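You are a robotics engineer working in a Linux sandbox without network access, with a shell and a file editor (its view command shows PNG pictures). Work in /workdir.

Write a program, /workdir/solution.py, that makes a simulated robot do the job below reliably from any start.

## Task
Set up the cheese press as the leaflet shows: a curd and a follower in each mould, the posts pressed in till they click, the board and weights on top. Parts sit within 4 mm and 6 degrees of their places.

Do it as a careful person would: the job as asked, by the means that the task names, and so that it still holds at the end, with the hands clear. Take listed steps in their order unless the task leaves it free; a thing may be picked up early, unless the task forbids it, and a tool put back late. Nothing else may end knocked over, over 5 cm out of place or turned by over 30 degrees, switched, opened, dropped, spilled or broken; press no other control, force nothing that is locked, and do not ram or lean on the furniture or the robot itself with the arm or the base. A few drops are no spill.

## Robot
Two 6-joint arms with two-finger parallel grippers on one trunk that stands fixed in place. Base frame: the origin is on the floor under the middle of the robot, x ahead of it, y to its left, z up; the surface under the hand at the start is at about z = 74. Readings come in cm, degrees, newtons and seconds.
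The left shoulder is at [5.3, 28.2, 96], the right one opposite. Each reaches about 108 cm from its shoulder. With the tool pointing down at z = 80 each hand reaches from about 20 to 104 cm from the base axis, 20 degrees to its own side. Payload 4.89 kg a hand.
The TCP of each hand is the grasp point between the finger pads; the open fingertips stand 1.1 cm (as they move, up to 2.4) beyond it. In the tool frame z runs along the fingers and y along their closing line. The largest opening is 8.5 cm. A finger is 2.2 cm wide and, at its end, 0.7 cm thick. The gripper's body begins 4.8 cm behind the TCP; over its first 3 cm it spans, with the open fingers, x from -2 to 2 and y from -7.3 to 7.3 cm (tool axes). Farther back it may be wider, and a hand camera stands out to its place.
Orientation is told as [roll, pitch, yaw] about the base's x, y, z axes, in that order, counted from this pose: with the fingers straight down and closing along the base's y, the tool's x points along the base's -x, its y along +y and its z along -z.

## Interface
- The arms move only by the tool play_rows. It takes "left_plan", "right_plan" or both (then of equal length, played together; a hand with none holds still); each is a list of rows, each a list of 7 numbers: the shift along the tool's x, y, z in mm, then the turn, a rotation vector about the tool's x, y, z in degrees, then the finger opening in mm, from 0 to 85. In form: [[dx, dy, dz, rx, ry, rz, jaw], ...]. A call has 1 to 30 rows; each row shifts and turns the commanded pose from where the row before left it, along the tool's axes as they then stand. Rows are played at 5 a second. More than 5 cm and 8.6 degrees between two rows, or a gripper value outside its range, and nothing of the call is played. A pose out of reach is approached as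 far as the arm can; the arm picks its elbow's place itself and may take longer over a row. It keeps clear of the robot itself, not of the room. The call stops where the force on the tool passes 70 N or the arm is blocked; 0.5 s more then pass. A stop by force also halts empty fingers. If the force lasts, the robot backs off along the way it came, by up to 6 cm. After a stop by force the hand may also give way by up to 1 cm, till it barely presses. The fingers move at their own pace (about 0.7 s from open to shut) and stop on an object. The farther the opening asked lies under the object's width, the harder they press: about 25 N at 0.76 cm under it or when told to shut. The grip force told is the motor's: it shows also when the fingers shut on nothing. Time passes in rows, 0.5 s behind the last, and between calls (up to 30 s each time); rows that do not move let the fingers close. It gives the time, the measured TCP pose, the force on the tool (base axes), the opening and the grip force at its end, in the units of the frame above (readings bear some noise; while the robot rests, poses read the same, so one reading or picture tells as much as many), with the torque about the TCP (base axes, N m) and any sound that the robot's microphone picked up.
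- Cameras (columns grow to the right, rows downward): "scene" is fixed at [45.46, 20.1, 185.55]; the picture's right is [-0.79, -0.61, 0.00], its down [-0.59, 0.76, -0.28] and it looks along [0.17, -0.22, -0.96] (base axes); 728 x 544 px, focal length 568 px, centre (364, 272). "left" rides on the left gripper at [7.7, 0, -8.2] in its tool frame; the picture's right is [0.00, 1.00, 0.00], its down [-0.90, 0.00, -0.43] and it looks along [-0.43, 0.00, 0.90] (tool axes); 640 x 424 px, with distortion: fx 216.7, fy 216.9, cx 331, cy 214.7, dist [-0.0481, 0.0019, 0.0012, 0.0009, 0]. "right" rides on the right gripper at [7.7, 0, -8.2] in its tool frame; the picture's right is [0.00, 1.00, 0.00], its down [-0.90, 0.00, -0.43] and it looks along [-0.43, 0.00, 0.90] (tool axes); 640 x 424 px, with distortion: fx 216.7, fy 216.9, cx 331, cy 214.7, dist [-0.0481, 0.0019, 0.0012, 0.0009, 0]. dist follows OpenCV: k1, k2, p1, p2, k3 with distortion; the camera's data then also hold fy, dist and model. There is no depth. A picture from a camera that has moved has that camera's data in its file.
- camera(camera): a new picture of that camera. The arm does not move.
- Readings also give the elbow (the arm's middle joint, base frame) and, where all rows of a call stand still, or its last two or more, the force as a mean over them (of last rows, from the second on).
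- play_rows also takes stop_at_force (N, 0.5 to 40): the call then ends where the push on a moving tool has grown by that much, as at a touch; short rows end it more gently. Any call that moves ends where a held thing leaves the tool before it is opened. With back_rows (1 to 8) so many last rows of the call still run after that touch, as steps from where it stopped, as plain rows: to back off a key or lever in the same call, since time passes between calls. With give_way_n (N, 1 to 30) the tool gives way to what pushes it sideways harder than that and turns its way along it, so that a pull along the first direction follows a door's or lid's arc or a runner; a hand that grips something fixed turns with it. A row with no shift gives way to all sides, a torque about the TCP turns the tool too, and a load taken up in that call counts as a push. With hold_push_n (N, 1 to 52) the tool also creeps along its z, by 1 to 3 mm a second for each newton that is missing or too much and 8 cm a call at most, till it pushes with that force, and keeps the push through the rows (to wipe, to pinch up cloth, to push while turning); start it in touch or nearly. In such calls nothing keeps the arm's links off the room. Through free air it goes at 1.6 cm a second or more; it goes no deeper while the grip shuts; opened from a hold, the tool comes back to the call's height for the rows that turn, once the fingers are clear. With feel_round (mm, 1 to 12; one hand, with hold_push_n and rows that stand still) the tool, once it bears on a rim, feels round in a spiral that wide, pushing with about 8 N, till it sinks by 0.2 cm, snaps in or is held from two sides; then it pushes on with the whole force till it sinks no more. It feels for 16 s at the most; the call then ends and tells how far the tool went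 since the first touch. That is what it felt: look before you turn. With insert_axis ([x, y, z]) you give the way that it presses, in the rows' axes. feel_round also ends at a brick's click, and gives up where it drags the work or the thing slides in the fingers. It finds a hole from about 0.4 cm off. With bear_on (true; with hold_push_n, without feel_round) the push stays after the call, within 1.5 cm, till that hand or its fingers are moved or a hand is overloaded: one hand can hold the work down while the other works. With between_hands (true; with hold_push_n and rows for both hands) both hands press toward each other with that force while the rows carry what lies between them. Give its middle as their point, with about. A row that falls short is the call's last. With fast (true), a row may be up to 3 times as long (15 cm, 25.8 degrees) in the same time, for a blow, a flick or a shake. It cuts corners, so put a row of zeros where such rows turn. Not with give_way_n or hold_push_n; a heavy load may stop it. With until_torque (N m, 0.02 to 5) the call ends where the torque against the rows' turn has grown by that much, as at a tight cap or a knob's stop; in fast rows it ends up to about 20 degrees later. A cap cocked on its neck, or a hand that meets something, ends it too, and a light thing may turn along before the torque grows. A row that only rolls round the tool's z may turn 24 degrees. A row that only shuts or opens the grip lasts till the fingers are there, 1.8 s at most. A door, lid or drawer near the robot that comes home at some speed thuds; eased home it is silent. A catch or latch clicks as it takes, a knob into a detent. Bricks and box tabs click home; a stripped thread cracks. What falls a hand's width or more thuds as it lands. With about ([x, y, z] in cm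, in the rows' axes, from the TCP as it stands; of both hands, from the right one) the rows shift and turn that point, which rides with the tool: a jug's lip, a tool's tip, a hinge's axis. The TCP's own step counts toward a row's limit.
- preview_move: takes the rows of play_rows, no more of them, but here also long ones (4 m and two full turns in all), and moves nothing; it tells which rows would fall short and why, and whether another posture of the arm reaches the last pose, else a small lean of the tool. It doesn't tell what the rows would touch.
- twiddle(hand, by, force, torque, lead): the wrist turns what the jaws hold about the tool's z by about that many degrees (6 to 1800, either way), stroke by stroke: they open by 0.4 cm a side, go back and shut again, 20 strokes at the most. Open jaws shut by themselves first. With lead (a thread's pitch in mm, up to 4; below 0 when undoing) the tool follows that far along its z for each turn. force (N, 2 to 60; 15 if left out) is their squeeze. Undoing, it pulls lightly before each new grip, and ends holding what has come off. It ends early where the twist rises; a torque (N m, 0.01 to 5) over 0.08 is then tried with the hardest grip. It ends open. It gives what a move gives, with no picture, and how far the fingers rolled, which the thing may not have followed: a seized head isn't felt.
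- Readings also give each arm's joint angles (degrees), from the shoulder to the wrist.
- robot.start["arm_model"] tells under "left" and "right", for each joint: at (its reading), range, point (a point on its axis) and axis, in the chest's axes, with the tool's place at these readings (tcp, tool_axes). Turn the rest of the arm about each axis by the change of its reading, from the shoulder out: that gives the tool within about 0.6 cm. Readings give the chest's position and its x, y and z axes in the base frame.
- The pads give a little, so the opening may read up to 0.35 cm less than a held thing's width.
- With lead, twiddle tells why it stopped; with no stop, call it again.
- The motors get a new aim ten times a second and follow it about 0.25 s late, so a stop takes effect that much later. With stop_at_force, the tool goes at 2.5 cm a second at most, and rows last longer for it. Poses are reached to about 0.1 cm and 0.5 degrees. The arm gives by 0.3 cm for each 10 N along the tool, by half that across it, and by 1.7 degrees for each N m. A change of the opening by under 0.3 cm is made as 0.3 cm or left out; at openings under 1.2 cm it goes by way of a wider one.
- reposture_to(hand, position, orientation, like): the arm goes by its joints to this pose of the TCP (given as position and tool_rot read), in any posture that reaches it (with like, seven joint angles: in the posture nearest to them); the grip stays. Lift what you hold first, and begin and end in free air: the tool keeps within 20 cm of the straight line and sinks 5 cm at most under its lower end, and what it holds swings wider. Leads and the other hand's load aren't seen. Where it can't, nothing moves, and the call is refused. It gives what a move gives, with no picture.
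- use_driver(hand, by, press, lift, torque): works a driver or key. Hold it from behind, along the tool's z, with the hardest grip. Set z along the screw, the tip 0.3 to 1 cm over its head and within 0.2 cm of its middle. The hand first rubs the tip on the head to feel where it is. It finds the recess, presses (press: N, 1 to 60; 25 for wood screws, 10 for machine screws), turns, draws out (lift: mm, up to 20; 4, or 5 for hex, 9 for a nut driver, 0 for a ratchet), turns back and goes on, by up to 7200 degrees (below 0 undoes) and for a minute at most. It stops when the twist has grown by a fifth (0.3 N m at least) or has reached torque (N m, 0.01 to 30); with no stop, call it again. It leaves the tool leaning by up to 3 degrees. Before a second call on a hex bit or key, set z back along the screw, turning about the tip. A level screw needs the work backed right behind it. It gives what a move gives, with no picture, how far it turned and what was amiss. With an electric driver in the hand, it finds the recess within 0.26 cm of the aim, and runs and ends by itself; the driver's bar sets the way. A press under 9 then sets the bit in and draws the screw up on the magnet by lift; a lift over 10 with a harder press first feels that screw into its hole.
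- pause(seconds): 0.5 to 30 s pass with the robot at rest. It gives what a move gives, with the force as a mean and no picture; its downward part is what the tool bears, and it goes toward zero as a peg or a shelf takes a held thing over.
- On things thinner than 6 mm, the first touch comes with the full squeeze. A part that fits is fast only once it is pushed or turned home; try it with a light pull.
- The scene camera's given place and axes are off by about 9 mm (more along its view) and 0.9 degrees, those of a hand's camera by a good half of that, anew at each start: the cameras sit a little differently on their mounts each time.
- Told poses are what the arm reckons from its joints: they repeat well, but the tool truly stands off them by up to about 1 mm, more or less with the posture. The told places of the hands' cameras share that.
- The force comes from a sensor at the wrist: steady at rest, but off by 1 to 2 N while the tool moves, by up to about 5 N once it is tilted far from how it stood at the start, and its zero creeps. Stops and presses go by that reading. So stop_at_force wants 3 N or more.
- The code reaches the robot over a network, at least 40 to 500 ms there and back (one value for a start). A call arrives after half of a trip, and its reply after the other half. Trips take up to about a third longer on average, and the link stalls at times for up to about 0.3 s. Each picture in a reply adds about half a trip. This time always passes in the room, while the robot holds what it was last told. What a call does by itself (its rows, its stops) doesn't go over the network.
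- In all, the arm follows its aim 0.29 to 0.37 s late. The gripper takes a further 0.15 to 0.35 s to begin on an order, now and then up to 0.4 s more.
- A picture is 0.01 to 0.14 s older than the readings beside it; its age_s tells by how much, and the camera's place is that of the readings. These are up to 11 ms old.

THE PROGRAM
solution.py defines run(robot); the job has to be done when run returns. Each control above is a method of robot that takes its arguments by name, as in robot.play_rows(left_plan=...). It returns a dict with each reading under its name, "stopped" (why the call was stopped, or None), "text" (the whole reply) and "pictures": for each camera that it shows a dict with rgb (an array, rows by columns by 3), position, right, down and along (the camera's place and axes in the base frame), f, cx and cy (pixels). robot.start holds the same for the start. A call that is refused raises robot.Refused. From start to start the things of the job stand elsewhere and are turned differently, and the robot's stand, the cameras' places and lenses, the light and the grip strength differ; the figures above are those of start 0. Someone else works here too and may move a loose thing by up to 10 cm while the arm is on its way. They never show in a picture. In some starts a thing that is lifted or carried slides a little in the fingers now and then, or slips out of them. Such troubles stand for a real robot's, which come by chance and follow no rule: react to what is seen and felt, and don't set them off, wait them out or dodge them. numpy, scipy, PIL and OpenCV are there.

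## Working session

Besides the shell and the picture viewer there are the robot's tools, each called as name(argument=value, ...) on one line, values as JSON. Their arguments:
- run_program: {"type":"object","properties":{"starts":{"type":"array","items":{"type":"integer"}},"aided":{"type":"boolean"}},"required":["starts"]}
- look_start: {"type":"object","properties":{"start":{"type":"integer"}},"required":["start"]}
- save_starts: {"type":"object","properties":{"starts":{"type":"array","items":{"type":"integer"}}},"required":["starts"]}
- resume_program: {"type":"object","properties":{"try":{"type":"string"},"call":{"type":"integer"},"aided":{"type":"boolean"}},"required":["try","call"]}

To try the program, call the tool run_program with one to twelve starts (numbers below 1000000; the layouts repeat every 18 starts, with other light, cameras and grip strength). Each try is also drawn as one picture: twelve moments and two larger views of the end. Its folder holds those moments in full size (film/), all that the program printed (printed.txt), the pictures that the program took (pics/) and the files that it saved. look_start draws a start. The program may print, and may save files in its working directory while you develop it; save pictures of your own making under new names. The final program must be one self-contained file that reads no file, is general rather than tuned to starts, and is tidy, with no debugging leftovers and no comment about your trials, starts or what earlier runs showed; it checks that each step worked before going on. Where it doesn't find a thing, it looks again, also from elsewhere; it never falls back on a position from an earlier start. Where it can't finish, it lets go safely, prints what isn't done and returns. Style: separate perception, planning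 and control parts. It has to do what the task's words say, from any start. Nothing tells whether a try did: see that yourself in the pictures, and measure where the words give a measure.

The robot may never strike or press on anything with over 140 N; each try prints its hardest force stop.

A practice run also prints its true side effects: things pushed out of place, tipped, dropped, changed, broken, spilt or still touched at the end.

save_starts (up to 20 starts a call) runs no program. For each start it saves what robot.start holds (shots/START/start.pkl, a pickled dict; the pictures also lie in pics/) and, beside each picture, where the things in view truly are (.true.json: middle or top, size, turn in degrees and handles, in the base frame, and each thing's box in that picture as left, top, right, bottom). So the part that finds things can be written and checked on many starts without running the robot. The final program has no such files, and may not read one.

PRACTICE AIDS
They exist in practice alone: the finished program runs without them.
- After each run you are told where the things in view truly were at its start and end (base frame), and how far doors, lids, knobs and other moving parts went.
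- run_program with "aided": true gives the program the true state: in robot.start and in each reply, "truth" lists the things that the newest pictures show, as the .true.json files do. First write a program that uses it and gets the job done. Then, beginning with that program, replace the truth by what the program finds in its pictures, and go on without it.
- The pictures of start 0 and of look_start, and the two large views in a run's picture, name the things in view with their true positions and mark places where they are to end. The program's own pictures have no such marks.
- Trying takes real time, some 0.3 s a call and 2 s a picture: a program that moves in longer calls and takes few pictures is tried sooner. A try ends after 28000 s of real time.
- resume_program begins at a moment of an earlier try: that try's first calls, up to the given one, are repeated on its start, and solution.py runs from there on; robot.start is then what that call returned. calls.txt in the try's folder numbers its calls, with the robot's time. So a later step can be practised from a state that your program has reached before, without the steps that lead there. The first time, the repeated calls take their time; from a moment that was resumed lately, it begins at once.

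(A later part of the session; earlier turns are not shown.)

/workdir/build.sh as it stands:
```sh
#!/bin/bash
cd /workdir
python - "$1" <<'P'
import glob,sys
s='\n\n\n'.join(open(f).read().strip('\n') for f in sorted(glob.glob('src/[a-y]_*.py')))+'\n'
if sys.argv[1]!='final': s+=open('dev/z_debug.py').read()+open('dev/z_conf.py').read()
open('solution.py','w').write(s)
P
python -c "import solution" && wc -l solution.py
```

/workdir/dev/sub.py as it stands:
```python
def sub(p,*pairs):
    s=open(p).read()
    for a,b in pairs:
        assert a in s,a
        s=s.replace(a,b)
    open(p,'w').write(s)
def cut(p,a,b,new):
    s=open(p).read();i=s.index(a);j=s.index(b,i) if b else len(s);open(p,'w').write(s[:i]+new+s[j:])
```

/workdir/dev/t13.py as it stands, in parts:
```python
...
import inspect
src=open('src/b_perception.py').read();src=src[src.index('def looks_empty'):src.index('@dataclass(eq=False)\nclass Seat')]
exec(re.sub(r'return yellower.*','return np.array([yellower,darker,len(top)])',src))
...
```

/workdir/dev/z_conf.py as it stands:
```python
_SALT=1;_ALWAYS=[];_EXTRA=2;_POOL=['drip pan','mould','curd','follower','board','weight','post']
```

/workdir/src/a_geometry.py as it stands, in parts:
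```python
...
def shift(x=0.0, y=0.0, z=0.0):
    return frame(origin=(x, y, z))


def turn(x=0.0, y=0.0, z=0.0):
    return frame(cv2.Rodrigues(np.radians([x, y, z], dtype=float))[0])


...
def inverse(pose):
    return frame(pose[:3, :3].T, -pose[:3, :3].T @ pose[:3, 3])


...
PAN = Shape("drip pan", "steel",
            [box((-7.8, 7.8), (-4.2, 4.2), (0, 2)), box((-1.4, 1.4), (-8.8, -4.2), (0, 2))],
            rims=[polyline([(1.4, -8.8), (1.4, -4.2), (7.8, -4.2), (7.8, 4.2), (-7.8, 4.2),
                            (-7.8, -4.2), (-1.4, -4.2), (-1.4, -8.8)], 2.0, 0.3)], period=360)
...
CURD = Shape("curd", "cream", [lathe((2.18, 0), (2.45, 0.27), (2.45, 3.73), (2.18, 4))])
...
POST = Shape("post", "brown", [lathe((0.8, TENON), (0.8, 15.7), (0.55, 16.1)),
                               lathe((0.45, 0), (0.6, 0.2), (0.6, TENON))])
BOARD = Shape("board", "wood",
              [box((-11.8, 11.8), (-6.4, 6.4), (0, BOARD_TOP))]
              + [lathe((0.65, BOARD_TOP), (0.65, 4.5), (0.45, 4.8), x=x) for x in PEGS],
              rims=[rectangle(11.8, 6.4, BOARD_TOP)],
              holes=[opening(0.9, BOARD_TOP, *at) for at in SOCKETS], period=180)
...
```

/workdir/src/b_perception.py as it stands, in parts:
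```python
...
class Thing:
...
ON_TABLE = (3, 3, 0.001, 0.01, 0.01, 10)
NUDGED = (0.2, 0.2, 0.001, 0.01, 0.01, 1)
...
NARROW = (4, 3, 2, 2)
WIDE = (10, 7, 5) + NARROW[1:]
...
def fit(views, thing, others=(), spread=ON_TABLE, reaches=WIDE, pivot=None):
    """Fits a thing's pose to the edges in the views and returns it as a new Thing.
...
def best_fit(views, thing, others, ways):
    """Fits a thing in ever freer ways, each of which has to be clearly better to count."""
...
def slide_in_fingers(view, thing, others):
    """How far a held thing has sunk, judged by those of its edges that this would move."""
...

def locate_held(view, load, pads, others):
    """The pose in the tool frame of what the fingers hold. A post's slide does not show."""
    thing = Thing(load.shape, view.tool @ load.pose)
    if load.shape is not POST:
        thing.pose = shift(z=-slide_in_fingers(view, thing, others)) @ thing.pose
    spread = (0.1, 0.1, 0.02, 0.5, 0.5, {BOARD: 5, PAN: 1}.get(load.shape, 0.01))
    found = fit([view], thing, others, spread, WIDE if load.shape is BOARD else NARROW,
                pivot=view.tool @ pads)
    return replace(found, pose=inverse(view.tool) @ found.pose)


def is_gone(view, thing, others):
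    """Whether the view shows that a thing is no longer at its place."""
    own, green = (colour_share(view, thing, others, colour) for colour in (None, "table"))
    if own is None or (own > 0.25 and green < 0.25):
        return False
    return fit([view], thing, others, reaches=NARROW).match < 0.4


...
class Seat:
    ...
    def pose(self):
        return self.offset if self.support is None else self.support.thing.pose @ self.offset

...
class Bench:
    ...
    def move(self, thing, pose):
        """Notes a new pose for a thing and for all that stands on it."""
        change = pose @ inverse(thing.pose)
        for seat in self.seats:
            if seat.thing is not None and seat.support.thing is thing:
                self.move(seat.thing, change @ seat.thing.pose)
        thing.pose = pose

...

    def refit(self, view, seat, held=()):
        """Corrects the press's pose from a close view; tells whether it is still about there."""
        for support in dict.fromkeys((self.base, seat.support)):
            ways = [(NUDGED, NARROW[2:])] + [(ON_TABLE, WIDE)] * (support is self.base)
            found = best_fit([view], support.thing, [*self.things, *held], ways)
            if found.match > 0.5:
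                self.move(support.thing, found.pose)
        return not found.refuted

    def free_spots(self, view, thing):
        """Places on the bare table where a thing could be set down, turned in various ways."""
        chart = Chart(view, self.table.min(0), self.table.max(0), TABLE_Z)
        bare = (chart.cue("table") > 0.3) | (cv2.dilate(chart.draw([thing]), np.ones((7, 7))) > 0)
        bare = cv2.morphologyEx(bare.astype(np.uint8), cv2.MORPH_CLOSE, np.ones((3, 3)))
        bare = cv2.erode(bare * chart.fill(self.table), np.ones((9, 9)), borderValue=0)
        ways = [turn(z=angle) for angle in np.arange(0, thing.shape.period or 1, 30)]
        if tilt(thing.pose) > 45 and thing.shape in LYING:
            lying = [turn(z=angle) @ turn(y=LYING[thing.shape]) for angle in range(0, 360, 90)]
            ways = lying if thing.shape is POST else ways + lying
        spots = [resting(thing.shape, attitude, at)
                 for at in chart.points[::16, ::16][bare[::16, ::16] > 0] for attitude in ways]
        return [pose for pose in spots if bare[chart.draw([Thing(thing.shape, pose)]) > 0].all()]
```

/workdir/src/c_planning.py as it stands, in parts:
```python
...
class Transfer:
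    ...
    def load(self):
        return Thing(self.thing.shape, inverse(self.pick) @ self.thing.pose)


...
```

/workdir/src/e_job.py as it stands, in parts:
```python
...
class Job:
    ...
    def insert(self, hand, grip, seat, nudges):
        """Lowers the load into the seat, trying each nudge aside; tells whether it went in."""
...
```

run_program(starts=[1,2,3,4], aided=true)

```text
start 1: the program ran to its end; ended at 953 s after 475 calls; force stops 0; side effects: none; picture: runs/012_start1/film.png
truly, at the start (base frame, cm): cheese press base middle [73.4, -2.4, 75.8], turned 84.0 degrees; drip pan middle [93.8, -23.3, 75.0], turned -174.0 degrees; cheese mould middle [53.8, -3.0, 77.3], turned -128.0 degrees; curd round middle [53.3, -11.8, 76.8], turned 84.0 degrees; follower middle [56.1, -33.6, 76.9], turned -43.0 degrees; cheese mould middle [70.1, -25.7, 77.3], turned -69.0 degrees; curd round middle [59.1, -46.3, 76.0], turned 154.0 degrees; follower middle [77.4, -37.0, 76.9], turned -143.0 degrees; pressing board middle [71.2, 34.1, 76.4], turned -94.0 degrees; iron weight middle [55.8, 47.5, 75.3], turned 37.0 degrees; iron weight middle [53.1, 30.2, 75.3], turned 40.0 degrees; iron weight middle [58.1, 11.4, 75.3], turned -79.0 degrees; press post middle [83.6, 44.0, 83.1], turned -88.0 degrees; press post middle [83.8, 39.0, 83.1], turned -88.0 degrees; press post middle [83.9, 34.0, 83.1], turned -88.0 degrees; press post middle [84.1, 29.0, 83.1], turned -88.0 degrees
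truly, at the end (base frame, cm): cheese press base middle [73.4, -2.4, 75.8], turned 84.0 degrees; drip pan middle [75.7, -2.6, 78.0], turned 85.0 degrees; cheese mould middle [73.7, 1.4, 80.7], turned -120.0 degrees; follower middle [73.8, 1.4, 84.7], turned -35.0 degrees; cheese mould middle [73.1, -6.2, 80.7], turned -27.0 degrees; follower middle [73.1, -6.2, 84.7], turned -135.0 degrees; pressing board middle [73.4, -2.3, 90.0], turned 84.0 degrees; iron weight middle [74.0, 3.7, 90.3], turned 13.0 degrees; iron weight middle [72.8, -8.4, 90.3], turned 67.0 degrees; iron weight middle [73.4, -2.4, 90.3], turned -83.0 degrees; press post middle [77.0, -12.6, 83.6], turned -79.0 degrees; press post middle [68.0, -11.7, 83.6], turned -98.0 degrees; press post middle [69.9, 7.8, 83.6], turned -51.0 degrees; press post middle [78.8, 6.9, 83.6], turned -51.0 degrees
{'weight': [None, None, 0.63], 'board': [0.66]}
[284] Trouble: a move was TEST DROP row 13/21.
[327] Trouble: the board has shifted in the fingers.
[431] Trouble: a move was TEST DROP row 15/24.
[475] The cheese press is set up.
calls 476 pics 132 cpu 97 snaps 4

start 2: the program ran to its end; ended at 1237 s after 569 calls; force stops 0; side effects: none; picture: runs/012_start2/film.png
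truly, at the start (base frame, cm): cheese press base middle [66.5, -10.0, 75.8], turned -87.0 degrees; drip pan middle [70.5, -35.7, 75.0], turned 112.0 degrees; cheese mould middle [56.7, -33.0, 77.3], turned -84.0 degrees; curd round middle [46.4, -9.3, 76.0], turned -121.0 degrees; follower middle [52.2, -43.2, 76.9], turned 178.0 degrees; cheese mould middle [57.5, -53.0, 77.3], turned -123.0 degrees; curd round middle [49.3, -17.5, 76.0], turned 125.0 degrees; follower middle [75.1, -54.6, 76.9], turned 37.0 degrees; pressing board middle [56.5, 20.3, 76.4], turned -93.0 degrees; iron weight middle [43.7, 25.6, 75.3], turned 152.0 degrees; iron weight middle [39.3, 4.2, 75.3], turned -93.0 degrees; iron weight middle [44.0, 16.5, 75.3], turned -73.0 degrees; press post middle [72.7, 23.1, 83.1], turned -101.0 degrees; press post middle [71.8, 18.1, 83.1], turned -101.0 degrees; press post middle [70.8, 13.2, 83.1], turned -101.0 degrees; press post middle [69.9, 8.3, 83.1], turned -101.0 degrees
truly, at the end (base frame, cm): cheese press base middle [66.5, -10.1, 75.8], turned -87.0 degrees; drip pan middle [64.2, -10.2, 78.0], turned -87.0 degrees; cheese mould middle [66.6, -13.8, 80.7], turned -82.0 degrees; follower middle [66.6, -13.8, 84.7], turned -178.0 degrees; cheese mould middle [66.3, -6.3, 80.7], turned -137.0 degrees; follower middle [66.4, -6.2, 84.7], turned 48.0 degrees; pressing board middle [66.5, -10.1, 90.0], turned -87.0 degrees; iron weight middle [66.9, -16.1, 90.3], turned 139.0 degrees; iron weight middle [66.5, -10.1, 90.3], turned -115.0 degrees; iron weight middle [66.2, -4.0, 90.3], turned -129.0 degrees; press post middle [61.5, -0.5, 83.6], turned -16.0 degrees; press post middle [62.5, -20.1, 83.6], turned -70.0 degrees; press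 post middle [70.4, 0.0, 83.6], turned -118.0 degrees; press post middle [71.5, -19.6, 83.6], turned -150.0 degrees
{'weight': [0.5], 'post': [None, None, None, 0.48]}
[110] Trouble: the curd has shifted in the fingers.
[152] Trouble: a move was stopped in row 14 (right hand): the held thing left the tool; th
[342] Trouble: a move was TEST DROP row 7/16.
[454] Trouble: a move was TEST DROP row 9/19.
[485] Trouble: a move was stopped in row 7 (left hand): the held thing left the tool; the 
[569] The cheese press is set up.
calls 570 pics 162 cpu 105 snaps 4

start 3: the program ran to its end; ended at 1126 s after 593 calls; force stops 0; side effects: none; picture: runs/012_start3/film.png
truly, at the start (base frame, cm): cheese press base middle [69.1, -4.5, 75.8], turned -90.0 degrees; drip pan middle [81.7, -42.0, 75.0], turned 85.0 degrees; cheese mould middle [78.2, -25.1, 77.3], turned -92.0 degrees; curd round middle [67.9, -52.8, 76.0], turned 148.0 degrees; follower middle [55.1, -52.1, 76.9], turned -111.0 degrees; cheese mould middle [67.5, -23.9, 77.3], turned -51.0 degrees; curd round middle [48.7, -33.7, 76.4], turned -41.0 degrees; follower middle [49.6, -41.8, 76.9], turned 105.0 degrees; pressing board middle [63.5, 22.0, 76.4], turned -90.0 degrees; iron weight middle [52.1, 4.7, 75.3], turned 120.0 degrees; iron weight middle [54.8, 39.0, 75.3], turned 78.0 degrees; iron weight middle [49.4, -7.8, 75.3], turned 59.0 degrees; press post middle [75.2, 28.8, 83.1], turned -75.0 degrees; press post middle [76.4, 24.0, 83.1], turned -75.0 degrees; press post middle [77.7, 19.2, 83.1], turned -75.0 degrees; press post middle [79.0, 14.3, 83.1], turned -75.0 degrees
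truly, at the end (base frame, cm): cheese press base middle [69.1, -4.5, 75.8], turned -90.0 degrees; drip pan middle [66.8, -4.6, 78.0], turned -90.0 degrees; cheese mould middle [69.1, -0.7, 80.7], turned -48.0 degrees; follower middle [69.2, -0.6, 84.7], turned -90.0 degrees; cheese mould middle [69.0, -8.3, 80.7], turned -51.0 degrees; follower middle [69.0, -8.3, 84.7], turned 107.0 degrees; pressing board middle [69.1, -4.5, 90.0], turned -90.0 degrees; iron weight middle [69.0, -4.5, 90.3], turned 114.0 degrees; iron weight middle [69.1, -10.6, 90.3], turned 78.0 degrees; iron weight middle [69.1, 1.5, 90.3], turned 13.0 degrees; press post middle [73.6, -14.4, 83.6], turned -73.0 degrees; press post middle [73.6, 5.2, 83.6], turned -43.0 degrees; press post middle [64.6, -14.3, 83.6], turned -64.0 degrees; press post middle [64.6, 5.3, 83.6], turned -75.0 degrees
{'board': [0.32], 'post': [None, 0.11]}
[170] Trouble: the press is not where it was.
[213] Trouble: the press is not where it was.
[255] Trouble: the press is not where it was.
[297] Trouble: the press is not where it was.
[377] Trouble: a move was TEST DROP row 2/19.
[489] Trouble: a move was TEST DROP row 6/20.
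[593] The cheese press is set up.
calls 594 pics 170 cpu 77 snaps 4

start 4: the program ran to its end; ended at 777 s after 424 calls; force stops 0; side effects: none; picture: runs/012_start4/film.png
truly, at the start (base frame, cm): cheese press base middle [65.3, 2.2, 75.8], turned -176.0 degrees; drip pan middle [89.1, -36.4, 75.0], turned 4.0 degrees; cheese mould middle [87.9, -1.4, 77.3], turned 97.0 degrees; curd round middle [76.8, -13.8, 76.0], turned 25.0 degrees; follower middle [67.9, -35.8, 76.9], turned -172.0 degrees; cheese mould middle [77.0, -50.1, 77.3], turned -169.0 degrees; curd round middle [70.1, -24.4, 76.0], turned 178.0 degrees; follower middle [57.7, -37.0, 76.9], turned -27.0 degrees; pressing board middle [68.5, 27.0, 76.4], turned -90.0 degrees; iron weight middle [56.3, 38.6, 75.3], turned -109.0 degrees; iron weight middle [53.7, 20.7, 75.3], turned -136.0 degrees; iron weight middle [83.3, 8.4, 75.3], turned 85.0 degrees; press post middle [80.7, 32.6, 83.1], turned -75.0 degrees; press post middle [82.0, 27.8, 83.1], turned -75.0 degrees; press post middle [83.3, 22.9, 83.1], turned -75.0 degrees; press post middle [84.6, 18.1, 83.1], turned -75.0 degrees
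truly, at the end (base frame, cm): cheese press base middle [65.3, 2.2, 75.8], turned -176.0 degrees; drip pan middle [65.2, 4.5, 78.0], turned -176.0 degrees; cheese mould middle [61.5, 2.0, 80.7], turned 102.0 degrees; follower middle [69.1, 2.4, 84.7], turned -168.0 degrees; cheese mould middle [69.0, 2.5, 80.7], turned -146.0 degrees; follower middle [61.6, 2.0, 84.7], turned -23.0 degrees; pressing board middle [65.4, 2.2, 90.0], turned -176.0 degrees; iron weight middle [71.4, 2.6, 90.3], turned -105.0 degrees; iron weight middle [65.3, 2.2, 90.3], turned -139.0 degrees; iron weight middle [59.3, 1.8, 90.3], turned -125.0 degrees; press post middle [55.2, 6.1, 83.6], turned -73.0 degrees; press post middle [55.8, -2.9, 83.6], turned -55.0 degrees; press post middle [74.8, 7.4, 83.6], turned -43.0 degrees; press post middle [75.4, -1.6, 83.6], turned -47.0 degrees
{'curd': [None, 0.5], 'mould': [0.28]}
[63] Trouble: a move was TEST DROP row 7/25.
[158] Trouble: a move was TEST DROP row 2/5.
[424] The cheese press is set up.
calls 425 pics 115 cpu 45 snaps 4
```

```bash
cd /workdir && W=170 ./lg 012_start3 120 171 "park/\|look_at/\|plan_transfer" | grep "refit\|PRINT\|held\|inspect\|empty" ; echo; W=170 ./lg 012_start3 300 345 "park/\|look_at/\|plan_transfer" | grep "refit\|PRINT\|held\|inspect"; echo; ./lq 012_start2 100 112; echo; ./lq 012_start1 305 329 best_of
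```

```text
[122] locate_held < aim curd m0.61 at [69.08 -0.71 88.57] h11.4 t0.3 ERR [0.08 -0.01 -0.03] tilt 0 shift [-0.03 0. 0.] rot [0.01 -0.06 -0.]
[122] best_fit < refit base m0.98 at [69.11 -4.57 75.8] h-89.9 t0.0 ERR [0.01 -0.07 -0.] tilt 0 dyaw 0.1
[122] best_fit < refit mould m0.94 at [69.12 -0.65 80.7] h-90.6 t0.0 ERR [0.02 0.05 -0.] tilt 0
[125] locate_held < aim curd m0.57 at [69.12 -0.61 86.49] h11.4 t0.2 ERR [0.02 -0.01 -0.01] tilt 0 shift [-0. -0.01 0.] rot [0.01 -0.05 0.]
[125] best_fit < refit base m0.99 at [69.11 -4.55 75.8] h-89.9 t0.0 ERR [0.01 -0.05 -0.] tilt 0 dyaw 0.1
[125] best_fit < refit mould m0.84 at [69.13 -0.63 80.7] h-90.6 t0.0 ERR [0.03 0.07 -0.] tilt 0
[130] best_fit < refit base m0.99 at [69.12 -4.57 75.8] h-89.9 t0.0 ERR [0.02 -0.07 -0.] tilt 0 dyaw 0.1
[130] best_fit < refit mould m0.36 at [69.13 -0.63 80.7] h-90.6 t0.0 ERR [0.03 0.27 -0.] tilt 0
[130] looks_empty < inspect False
[142] locate_held < aim follower m0.84 at [69.03 -8.39 89.21] h2.4 t0.2 ERR [0.03 0.01 0.01] tilt 0 shift [-0.04 0.06 0.01] rot [-0.02 -0.36 -0.]
[142] best_fit < refit base m0.99 at [69.08 -4.59 75.8] h-89.9 t0.0 ERR [-0.02 -0.09 -0.] tilt 0 dyaw 0.1
[142] best_fit < refit mould m0.95 at [69.02 -8.34 80.7] h-90.5 t0.0 ERR [0.02 -0.04 -0.] tilt 0
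[145] locate_held < aim follower m0.89 at [69.08 -8.34 87.45] h2.4 t0.2 ERR [-0.02 -0.04 -0.05] tilt 0 shift [0.02 0. 0.] rot [-0.06 0.05 -0.]
[145] best_fit < refit base m0.98 at [69.09 -4.6 75.8] h-89.9 t0.0 ERR [-0.01 -0.1 -0.] tilt 0 dyaw 0.1
[145] best_fit < refit mould m0.95 at [69.03 -8.34 80.7] h-90.5 t0.0 ERR [0.03 -0.04 -0.] tilt 0
[150] best_fit < refit base m0.98 at [69.08 -4.57 75.8] h-89.9 t0.0 ERR [-0.02 -0.07 -0.] tilt 0 dyaw 0.1
[150] best_fit < refit mould m0.98 at [69.03 -8.31 80.7] h-90.5 t0.0 ERR [0.03 -0.01 -0.] tilt 0
[150] locate < inspect follower m1.00 at [69.02 -8.28 84.7] h-91.8 t0.0 ERR [0.02 0.02 -0.] tilt 0
[161] locate_held < aim follower m0.92 at [69.15 -0.65 89.41] h1.3 t0.1 ERR [0.05 -0.05 0.01] tilt 0 shift [-0.05 -0. 0.] rot [0.06 -0.04 -0.]
[161] best_fit < refit base m0.98 at [69.11 -4.58 75.8] h-90.0 t0.0 ERR [0.01 -0.08 -0.] tilt 0 dyaw 0.0
[161] best_fit < refit mould m0.36 at [69.1 -0.63 80.7] h-90.7 t0.0 ERR [-0. 0.27 -0.] tilt 0
[164] locate_held < aim follower m0.92 at [55.12 -52.14 84.39] h1.3 t0.3 ERR [0.02 -0.04 -0.01] tilt 0 shift [-0. 0.01 0.] rot [0.08 -0.07 0.]
[167] locate_held < aim follower m0.91 at [55.11 -52.03 77.4] h0.9 t0.1 ERR [0.01 0.07 -0.] tilt 0 shift [0.01 0.01 -0.] rot [-0.1 0. -0.]
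[170] PRINT Trouble: the press is not where it was.

[330] locate_held < aim follower m0.91 at [69.07 -0.68 89.53] h14.4 t0.6 ERR [0.07 0.02 0.03] tilt 1 shift [-0.02 -0. -0.] rot [-0.14 0.08 -0.]
[330] best_fit < refit base m0.98 at [69.1 -4.57 75.8] h-89.9 t0.0 ERR [-0. -0.07 -0.] tilt 0 dyaw 0.1
[330] best_fit < refit mould m0.44 at [69.09 -0.63 80.7] h-90.6 t0.0 ERR [-0.01 0.27 -0.] tilt 0
[333] locate_held < aim follower m0.86 at [69.17 -0.73 87.42] h14.4 t0.3 ERR [0.07 -0.03 0.02] tilt 0 shift [0.03 0. -0.] rot [-0.06 0.22 -0.]
[333] best_fit < refit base m0.98 at [69.13 -4.58 75.8] h-90.0 t0.0 ERR [0.03 -0.08 -0.] tilt 0 dyaw 0.0
[333] best_fit < refit mould m0.38 at [69.14 -0.65 80.7] h-90.6 t0.0 ERR [0.04 0.25 -0.] tilt 0
[338] best_fit < refit base m0.99 at [69.14 -4.55 75.8] h-89.9 t0.0 ERR [0.04 -0.05 -0.] tilt 0 dyaw 0.1
[338] best_fit < refit mould m0.88 at [69.21 -0.7 80.7] h-90.6 t0.0 ERR [0.11 0. -0.] tilt 0
[338] locate < inspect follower m0.89 at [69.21 -0.63 84.7] h-91.2 t0.0 ERR [0.11 -0.03 -0.] tilt 0

[100] l put/travel 15 [66.68,-13.81,90.67] [-0.1,-0.1,-28.4] F [-0.1,0.8,-1.3] w 4.53 1.9 
[101] held curd m0.35 at [66.68 -13.83 88.46] t0.4 ERR [-0.02 -0.13 0.16] tilt 0 shift [0.04 -0.01 0.] rot [0.02 0.02 0.]
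[102] l rise/move_to 7 [66.66,-13.83,92.61] [-0.1,-0.1,-28.4] F [0.6,0.4,-1.6] w 4.53 1.8 
[103] l put/travel 11 [46.33,-9.23,85.85] [0.2,0.4,-27.9] F [1.1,0.5,-1.0] w 4.53 1.7 
[104] held curd m0.45 at [46.27 -9.26 83.63] t0.4 ERR [-0.13 -0.16 0.13] tilt 0 shift [0.01 -0.06 0.] rot [0.06 -0.02 0.]
[105] l adjust/move_to 2 [46.51,-9.36,85.85] [0.2,0.4,-27.9] F [0.6,0.7,-0.9] w 4.53 1.7 
[106] l insert/line_up/feel_down 15 [46.49,-9.34,78.83] [0.2,0.4,-27.9] F [0.9,0.6,-0.9] w 4.53 2.5 
[107] held curd m0.56 at [46.36 -9.41 76.57] t0.4 ERR [-0.14 -0.21 0.17] tilt 0 shift [0.02 -0.07 0.01] rot [-0.04 0.01 0.]
[108] l adjust/move_to 2 [46.59,-9.25,78.79] [0.2,0.4,-27.9] F [0.4,0.7,-0.7] w 4.53 1.9 
[109] l put/insert/feel_down 2 [46.6,-9.26,78.41] [0.2,0.4,-27.9] F [0.2,1.0,2.4] w 4.53 2.4 
[110] l put/put/open_to 2 [46.6,-9.24,78.28] [0.2,0.4,-27.9] F [0.3,0.6,-0.2] w 5.8 0.0 
[110] PRINT Trouble: the curd has shifted in the fingers.
[111] l rise/move_to 6 [46.57,-9.23,83.29] [0.2,0.4,-27.9] F [0.7,0.3,-0.5] w 5.8 0.1 

[306] find_stray < add_stray board m0.93 at [76.55 11.92 85.86] t67.5 ERR [0.05 -0.08 0.06] tilt 67 dyaw -0.3
[312] right_way_round < study board m0.91 at [76.52 11.89 85.84] t67.4 ERR [0.02 -0.11 0.04] tilt 67 dyaw -0.3
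[312] choose left cost 2.5 lean 37 30 yaw -64 85 grip 1.3
[313] l pick/travel/open_to 2 [79.24,6.62,101.27] [0.2,-0.1,-63.0] F [-0.5,0.1,-0.1] w 3.21 0.0 
[314] l pick/travel 8 [75.88,13.3,98.0] [0.0,-37.2,-64.4] F [-0.1,-0.8,0.6] w 3.21 0.2 
[315] observe board m0.88 at [76.51 11.85 85.84] t67.4 ERR [0.01 -0.15 0.04] tilt 67 dyaw -0.0
[315] pick left cost 2.5 lean 37 30 yaw -64 85 grip 1.3
[316] l pick/travel 2 [75.87,13.3,97.96] [0.0,-37.6,-64.5] F [0.3,-0.5,0.1] w 3.21 0.1 
[317] l fill/pick/feel_down 22 [75.83,13.3,87.13] [0.0,-37.7,-64.5] F [0.2,-0.9,0.3] w 3.21 0.0 
[318] observe board m0.95 at [76.52 11.87 85.84] t67.4 ERR [0.02 -0.13 0.04] tilt 67 dyaw -0.1
[319] l adjust/move_to 2 [75.78,13.39,87.15] [0.0,-37.7,-64.5] F [0.8,-0.5,0.4] w 3.21 0.1 
[320] l pick/grasp/open_to 2 [75.78,13.38,87.15] [0.0,-37.6,-64.0] F [0.2,-1.1,0.8] w 1.29 26.3 
[321] l rise/move_to 7 [75.77,13.31,89.15] [0.0,-37.5,-64.0] F [0.0,-0.6,-2.8] w 1.29 25.3 
[322] l put/travel 30 [73.52,-1.54,98.76] [-1.2,30.4,82.4] F [-0.5,-1.1,-2.7] w 1.29 26.3 
[323] l put/travel 2 [73.46,-1.75,98.6] [-0.2,30.1,84.1] F [0.4,-0.3,-4.0] w 1.29 25.8 
[324] held board m0.24 at [73.4 -2.38 96.55] t0.6 ERR [-0. 0.12 0.05] tilt 7 shift [-0.01 0.01 0.] rot [0.13 0.07 -1.55]
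[325] l rise/move_to 7 [73.41,-1.75,100.56] [-0.2,30.1,84.1] F [0.1,-0.9,-4.3] w 1.29 25.7 
[326] l put/travel 24 [75.78,13.46,106.55] [-0.4,-37.5,-63.6] F [0.5,-0.5,-2.7] w 1.29 26.2 
[327] held board m0.22 at [76.53 11.87 105.27] t67.3 ERR [0.03 -0.13 0.27] tilt 61 shift [0.01 0.01 -0.] rot [0.01 -0.07 -1.08]
[327] PRINT Trouble: the board has shifted in the fingers.
[328] l insist/let_go/feel_down 30 [75.86,13.32,97.5] [-0.4,-37.5,-63.5] F [0.1,-0.7,-2.7] w 1.29 25.7 
[329] l insist/let_go/feel_down 30 [75.86,13.26,88.53] [-0.4,-37.6,-63.5] F [0.2,0.2,-2.1] w 1.29 26.0 
```

```bash
cd /workdir && cat dev/t18.py; cat dev/P.py; python dev/t18.py "cheese mould" 110 3 012_start3:122 012_start3:130 012_start3:161 012_start3:330 012_start2:101 012_start3:142
```

```text
exec(open('dev/P.py').read())
# t18 name radius ncol run:idx ...
ims=[];name,r,n=sys.argv[1],int(sys.argv[2]),int(sys.argv[3]);C={}
for a in sys.argv[4:]:
    run,i=a.split(':');i=int(i)
    if run not in C:C[run]=load_run(run),mounts(run)
    rec,M=C[run]
    v=get_view(rec,i,M[rec[i][1]['camera']]);tt=[t for t in v.truth if t['name'] in SH];T=[tthing(t) for t in tt]
    t=min([t for t in T if name in t.shape.name],key=lambda t:norm(t.middle-v.tool[:3,3]))
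    ims.append(overlay(v,[t],T,scale=900/n/r,hull=False,crop=[*v.project(t.middle),r]))
sheet(ims,n)
import sys,glob,pickle,time,json
sys.path[:0]=['.']
exec(''.join(open(f).read() for f in sorted(glob.glob('/workdir/src/[a-y]_*.py'))))
from PIL import Image
np.set_printoptions(precision=2,suppress=True,linewidth=200)
SH={'cheese press base':BASE,'drip pan':PAN,'cheese mould':MOULD,'curd round':CURD,'follower':FOLLOWER,'pressing board':BOARD,'iron weight':WEIGHT,'press post':POST}
def tthing(t):
    sh=SH[t['name']];T=shift(*t['centre'])@turn(z=t['yaw'])@shift(z=-t['size'][2]/2)
    return Thing(sh,T@shift(0,2.3,0) if sh is PAN else T)
def overlay(view,things,others=(),scale=2,crop=None,hull=True):
    im=cv2.resize(np.clip(view.rgb,0,255).astype('u1'),None,fx=scale,fy=scale,interpolation=cv2.INTER_CUBIC)
    P=lambda p:tuple(int(round(x)) for x in np.clip((p+.5)*scale-.5,-9999,9999))
    for t in things:
        pts,n,w,top=model_edges(view,t.shape,t.pose);W=apply(t.pose,pts);w=w*view.sees(W,without(t,others));px=view.project(W)
        off,st=find_edges(view,t.shape,px,n,top,2)
        for p,a,o,s in zip(px,w,off,st):
            if a>0: cv2.circle(im,P(p),1 if scale>2 else 0,(0,255,0) if s>.3 and abs(o)<1 else (255,0,0),-1)
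    for g in view.gripper if hull else []:
        for s in g.shape.solids:
            s=np.vstack([s[i]*(1-f)+s[j]*f for i in range(0,len(s),max(1,len(s)//20)) for j in range(0,i,max(1,len(s)//20)) for f in np.linspace(0,1,9)])
            px=view.project(apply(g.pose,s));px=px[view.holds(px,-80)]
            if len(px)>2:cv2.polylines(im,[cv2.convexHull((px*scale).astype('i4'))],True,(255,0,255))
    if crop is not None:
        c=P(np.array(crop[:2]));r=int(crop[2]*scale);im=cv2.warpAffine(im,np.float32([[1,0,r-c[0]],[0,1,r-c[1]]]),(2*r,2*r))
    return im
def sheet(ims,n,out='/workdir/pics/a.png'):
    ims=list(ims)
    while len(ims)%n:ims.append(ims[0]*0)
    Image.fromarray(np.vstack([np.hstack(ims[i:i+n]) for i in range(0,len(ims),n)])).save(out)
def load_run(d):
    d=d if '/' in d else glob.glob(f'/workdir/runs/{d}')[0]
    rec=pickle.load(open(d+'/rec.pkl','rb'));files=sorted(glob.glob(d+'/pics/*.png'),key=lambda f:int(f.split('/')[-1].split('_')[0]))
    class Pic(dict):
        def __missing__(s,k): return np.array(Image.open(s['file']).convert('RGB'))
    js=[(f,json.load(open(f[:-3]+'json'))) for f in files]
    for name,k,rep in rec:
        for c,p in list(rep['pictures'].items()):
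            m=[i for i,(f,j) in enumerate(js) if f.endswith(c+'.png') and np.allclose(j['position'],p['position'],atol=.011)]
            if m: rep['pictures'][c]=Pic(p,file=js.pop(m[0])[0])
    return rec
def rpose(rep,side): return frame(Rotation.from_euler('xyz',rep[side+'_tool_rot'],degrees=True).as_matrix(),rep[side+'_position'])@TOOL_DOWN
def get_view(rec,i,mount=np.eye(4)):
    c=rec[i][1]['camera'];st=rec[0][2];first=View(st['pictures'][c],np.eye(4));v=View(rec[i][2]['pictures'][c],mount,first.green);v.side=c;v.truth=rec[i][2].get('truth')
    if c!='scene':
        v.tool=v.told@inverse(first.told)@rpose(st,c);w=[r[2][c+'_gripper_width'] for r in rec[:i] if c+'_gripper_width' in r[2]][-1];v.gripper=[Thing(gripper_shape(round(w,1)),v.tool)]
    return v
import re
def mounts(run):
    L=[l for l in open(f'/workdir/runs/{run}/log.txt') if 'fit_mount <' in l];rec=pickle.load(open(f'/workdir/runs/{run}/rec.pkl','rb'));M={'scene':np.eye(4)}
    for l in L:
        g=re.findall(r'\[([^\]]*)\]',l);side=rec[int(g[0])][1]['camera'] if len(g[3].split())>1 else 'scene'
        M[side]=small_move([*map(float,g[1].split()),*map(float,g[2].split())])
    return M
def rectify(v,pose,z,half,res):
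    xs,ys=np.arange(-half[0],half[0],res),np.arange(half[1],-half[1],-res)
    im=sample(v.rgb,v.project(apply(pose,np.stack(np.meshgrid(xs,ys,[z]),-1)[:,:,0]))).astype('u1')
    return im,lambda x,y:(int(round((x+half[0])/res)),int(round((half[1]-y)/res)))
def stray_case(run,a,b,name,where=None):
    rec=load_run(run);M=mounts(run);cams=[i for i,r in enumerate(rec) if r[0]=='camera' and a<=i<=b]
    views=[get_view(rec,i,M[rec[i][1]['camera']]) for i in cams];tt=[]
    for w in views:
        for t in w.truth:
            if t['name'] in SH and not any(t['name']==u['name'] and norm(np.subtract(t['centre'],u['centre']))<1 for u in tt):tt.append(t)
    first=[i for i,r in enumerate(rec) if r[0]=='camera'][0]
    bench=Bench(get_view(rec,first,M['scene']));fix=[t for t in bench.things if t.shape in(RACK,LEAFLET)]
    t=max([t for t in tt if name in t['name']],key=lambda t:t['tilt'] if where is None else -norm(np.subtract(t['centre'][:2],where)))
    return views,bench.table,fix+[tthing(u) for u in tt if u is not t],tTraceback (most recent call last):
  File "/workdir/dev/t18.py", line 9, in <module>
    t=min([t for t in T if name in t.shape.name],key=lambda t:norm(t.middle-v.tool[:3,3]))
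ValueError: min() iterable argument is empty
```

```bash
cd /workdir && python dev/t18.py mould 70 3 012_start3:122 012_start3:130 012_start3:161 012_start3:330 012_start2:101 012_start3:142
```

```text
(no output)
```

View /workdir/pics/a.png

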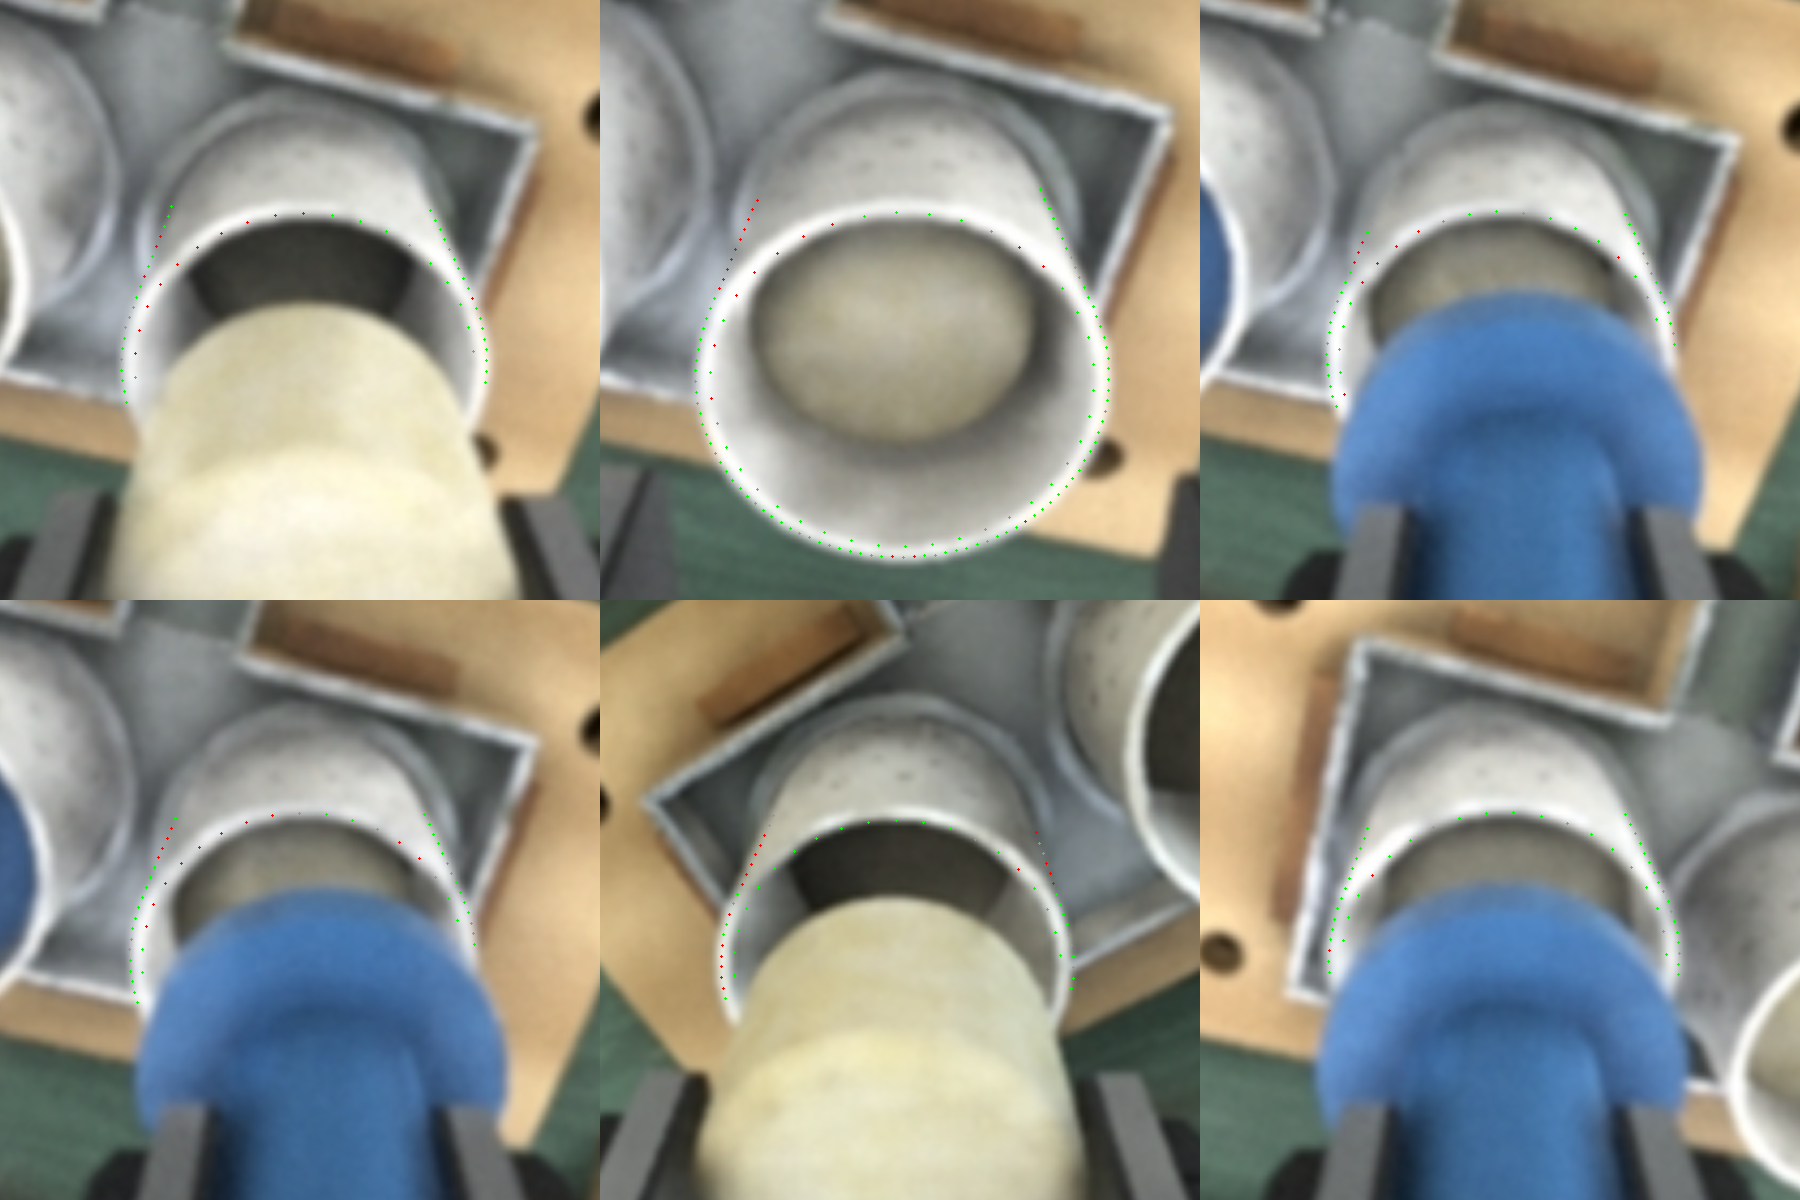

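```bash
cd /workdir && grep -h "locate_held < aim curd" runs/01[12]*/log.txt | sed 's/.*curd \(m[0-9.]*\).*/\1/' | tr '\n' ' '; python dev/t18.py curd 90 3 012_start3:122 012_start3:125 012_start2:101 012_start2:104 012_start2:107 012_start2:96
```

```text
m0.69 m0.68 m0.59 m0.63 m0.63 m0.71 m0.71 m0.72 m0.71 m0.69 m0.73 m0.71 m0.35 m0.45 m0.56 m0.58 m0.63 m0.68 m0.67 m0.70 m0.64 m0.65 m0.63 m0.61 m0.57 m0.73 m0.72 m0.72 m0.69 m0.69 
```

View /workdir/pics/a.png

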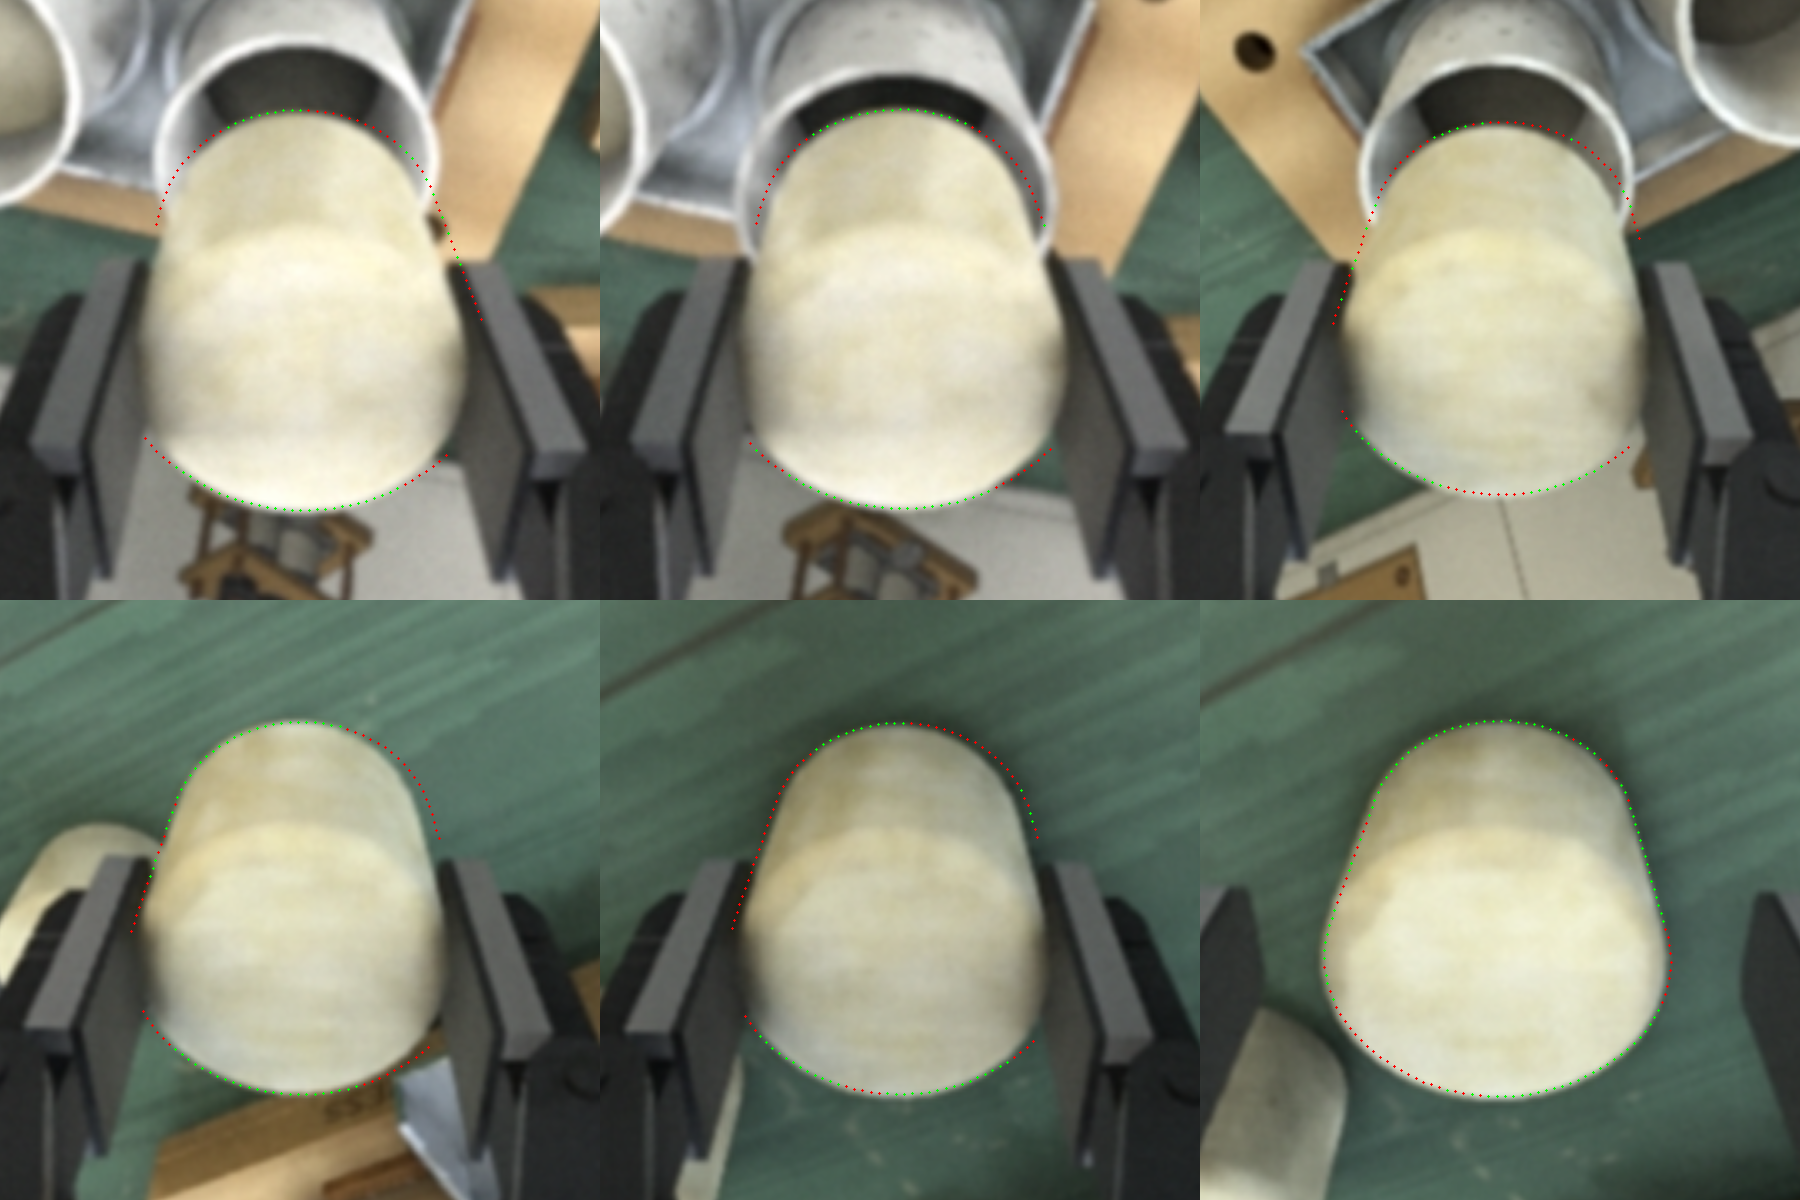

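```bash
cd /workdir && python - <<'P'
import sys; sys.path.insert(0,'dev')
from sub import *
cut('src/b_perception.py','def locate_held(','def is_gone(','''def squashed(load):
    """The shape of a held part: the fingers flatten a curd a little."""
    if load.shape is not CURD:
        return load.shape
    across = load.pose[1, :3]
    return replace(CURD, solids=[CURD.corners - 0.06 * np.outer(CURD.corners @ across, across)])


def locate_held(view, load, pads, others):
    """The pose in the tool frame of what the fingers hold. A post's slide does not show."""
    thing, pivot = Thing(squashed(load), view.tool @ load.pose), view.tool @ pads
    if load.shape is not POST:
        thing.pose = shift(z=-slide_in_fingers(view, thing, others)) @ thing.pose
    spread = (0.1, 0.1, 0.02, 0.5, 0.5, {BOARD: 5, PAN: 1}.get(load.shape, 0.01))
    found = fit([view], thing, others, spread, WIDE if load.shape is BOARD else NARROW, pivot)
    if found.match < 0.5:
        swivelled = [Thing(thing.shape, pivot @ turn(y=angle) @ inverse(pads) @ load.pose)
                     for angle in range(-24, 25, 6)]
        other = max((fit([view], guess, others, (0.1, 0.1, 0.1, 0.5, 5, spread[5]), WIDE, pivot)
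                     for guess in swivelled), key=lambda guess: guess.match)
        found = other if other.match > max(found.match + 0.25, 0.6) else found
    return replace(found, shape=load.shape, pose=inverse(view.tool) @ found.pose)


''')
cut('src/b_perception.py','    def refit(','    def free_spots(','''    def refit(self, view, seat, held=()):
        """Corrects the press's pose from a close view; tells whether it is still about there."""
        fits = []
        for support in dict.fromkeys((self.base, seat.support)):
            freer = (ON_TABLE, WIDE) if support is self.base else (NUDGED, WIDE[1:])
            fits.append(best_fit([view], support.thing, [*self.things, *held],
                                 [(NUDGED, NARROW[2:]), freer]))
            if fits[-1].match > 0.5:
                self.move(support.thing, fits[-1].pose)
        return any(found.match > 0.5 for found in fits) or not any(found.refuted for found in fits)

''')
P
cat dev/t14.py; ./build.sh
```

```text
exec(open('dev/P.py').read())
# slide estimation: true pose known, pretend that it was thought 0 / 1.1 higher
import collections
R=collections.defaultdict(list);ims=[]
for run in sys.argv[1:]:
    rec=load_run(run);M=mounts(run)
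    for l in open(f'runs/{run}/log.txt'):
        if 'locate_held <' not in l:continue
        i=int(l[1:l.index(']')]);v=get_view(rec,i,M[rec[i][1]['camera']]);name=re.search(r'aim (.*?) m\d',l)[1]
        tt=[t for t in v.truth if t['name'] in SH];T=[tthing(t) for t in tt]
        c=[k for k,t in enumerate(T) if t.shape.name==name and norm(t.middle-v.tool[:3,3])<10]
        if not c:continue
        k=min(c,key=lambda k:norm((T[k].middle-v.tool[:3,3])[:2]));t=T.pop(k)
        if tt[k]['tilt']>1:continue
        pads=shift(z=fingertip([r[2][v.side+'_gripper_width'] for r in rec[:i] if v.side+'_gripper_width' in r[2]][-1])-.9)
        for d in(0,1.1):
            f=locate_held(v,Thing(t.shape,inverse(v.tool)@shift(z=d)@t.pose),pads,T);e=(v.tool@f.pose-t.pose)[:3,3]
            R[name,d].append((norm(e[:2]),abs(e[2]),f.match))
            if abs(e[2])>.3:
                print(run,i,name,d,e,'%.2f'%f.match);ims.append(overlay(v,[t],T,scale=2.4,crop=[330,255,80],hull=False))
for k,x in R.items():x=np.array(x);print(k,len(x),'xy %.2f %.2f z %.2f %.2f m %.2f %.2f'%(x[:,0].mean(),x[:,0].max(),x[:,1].mean(),x[:,1].max(),x[:,2].mean(),x[:,2].min()))
if ims:sheet(ims[:8],4)
2048 solution.py
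```

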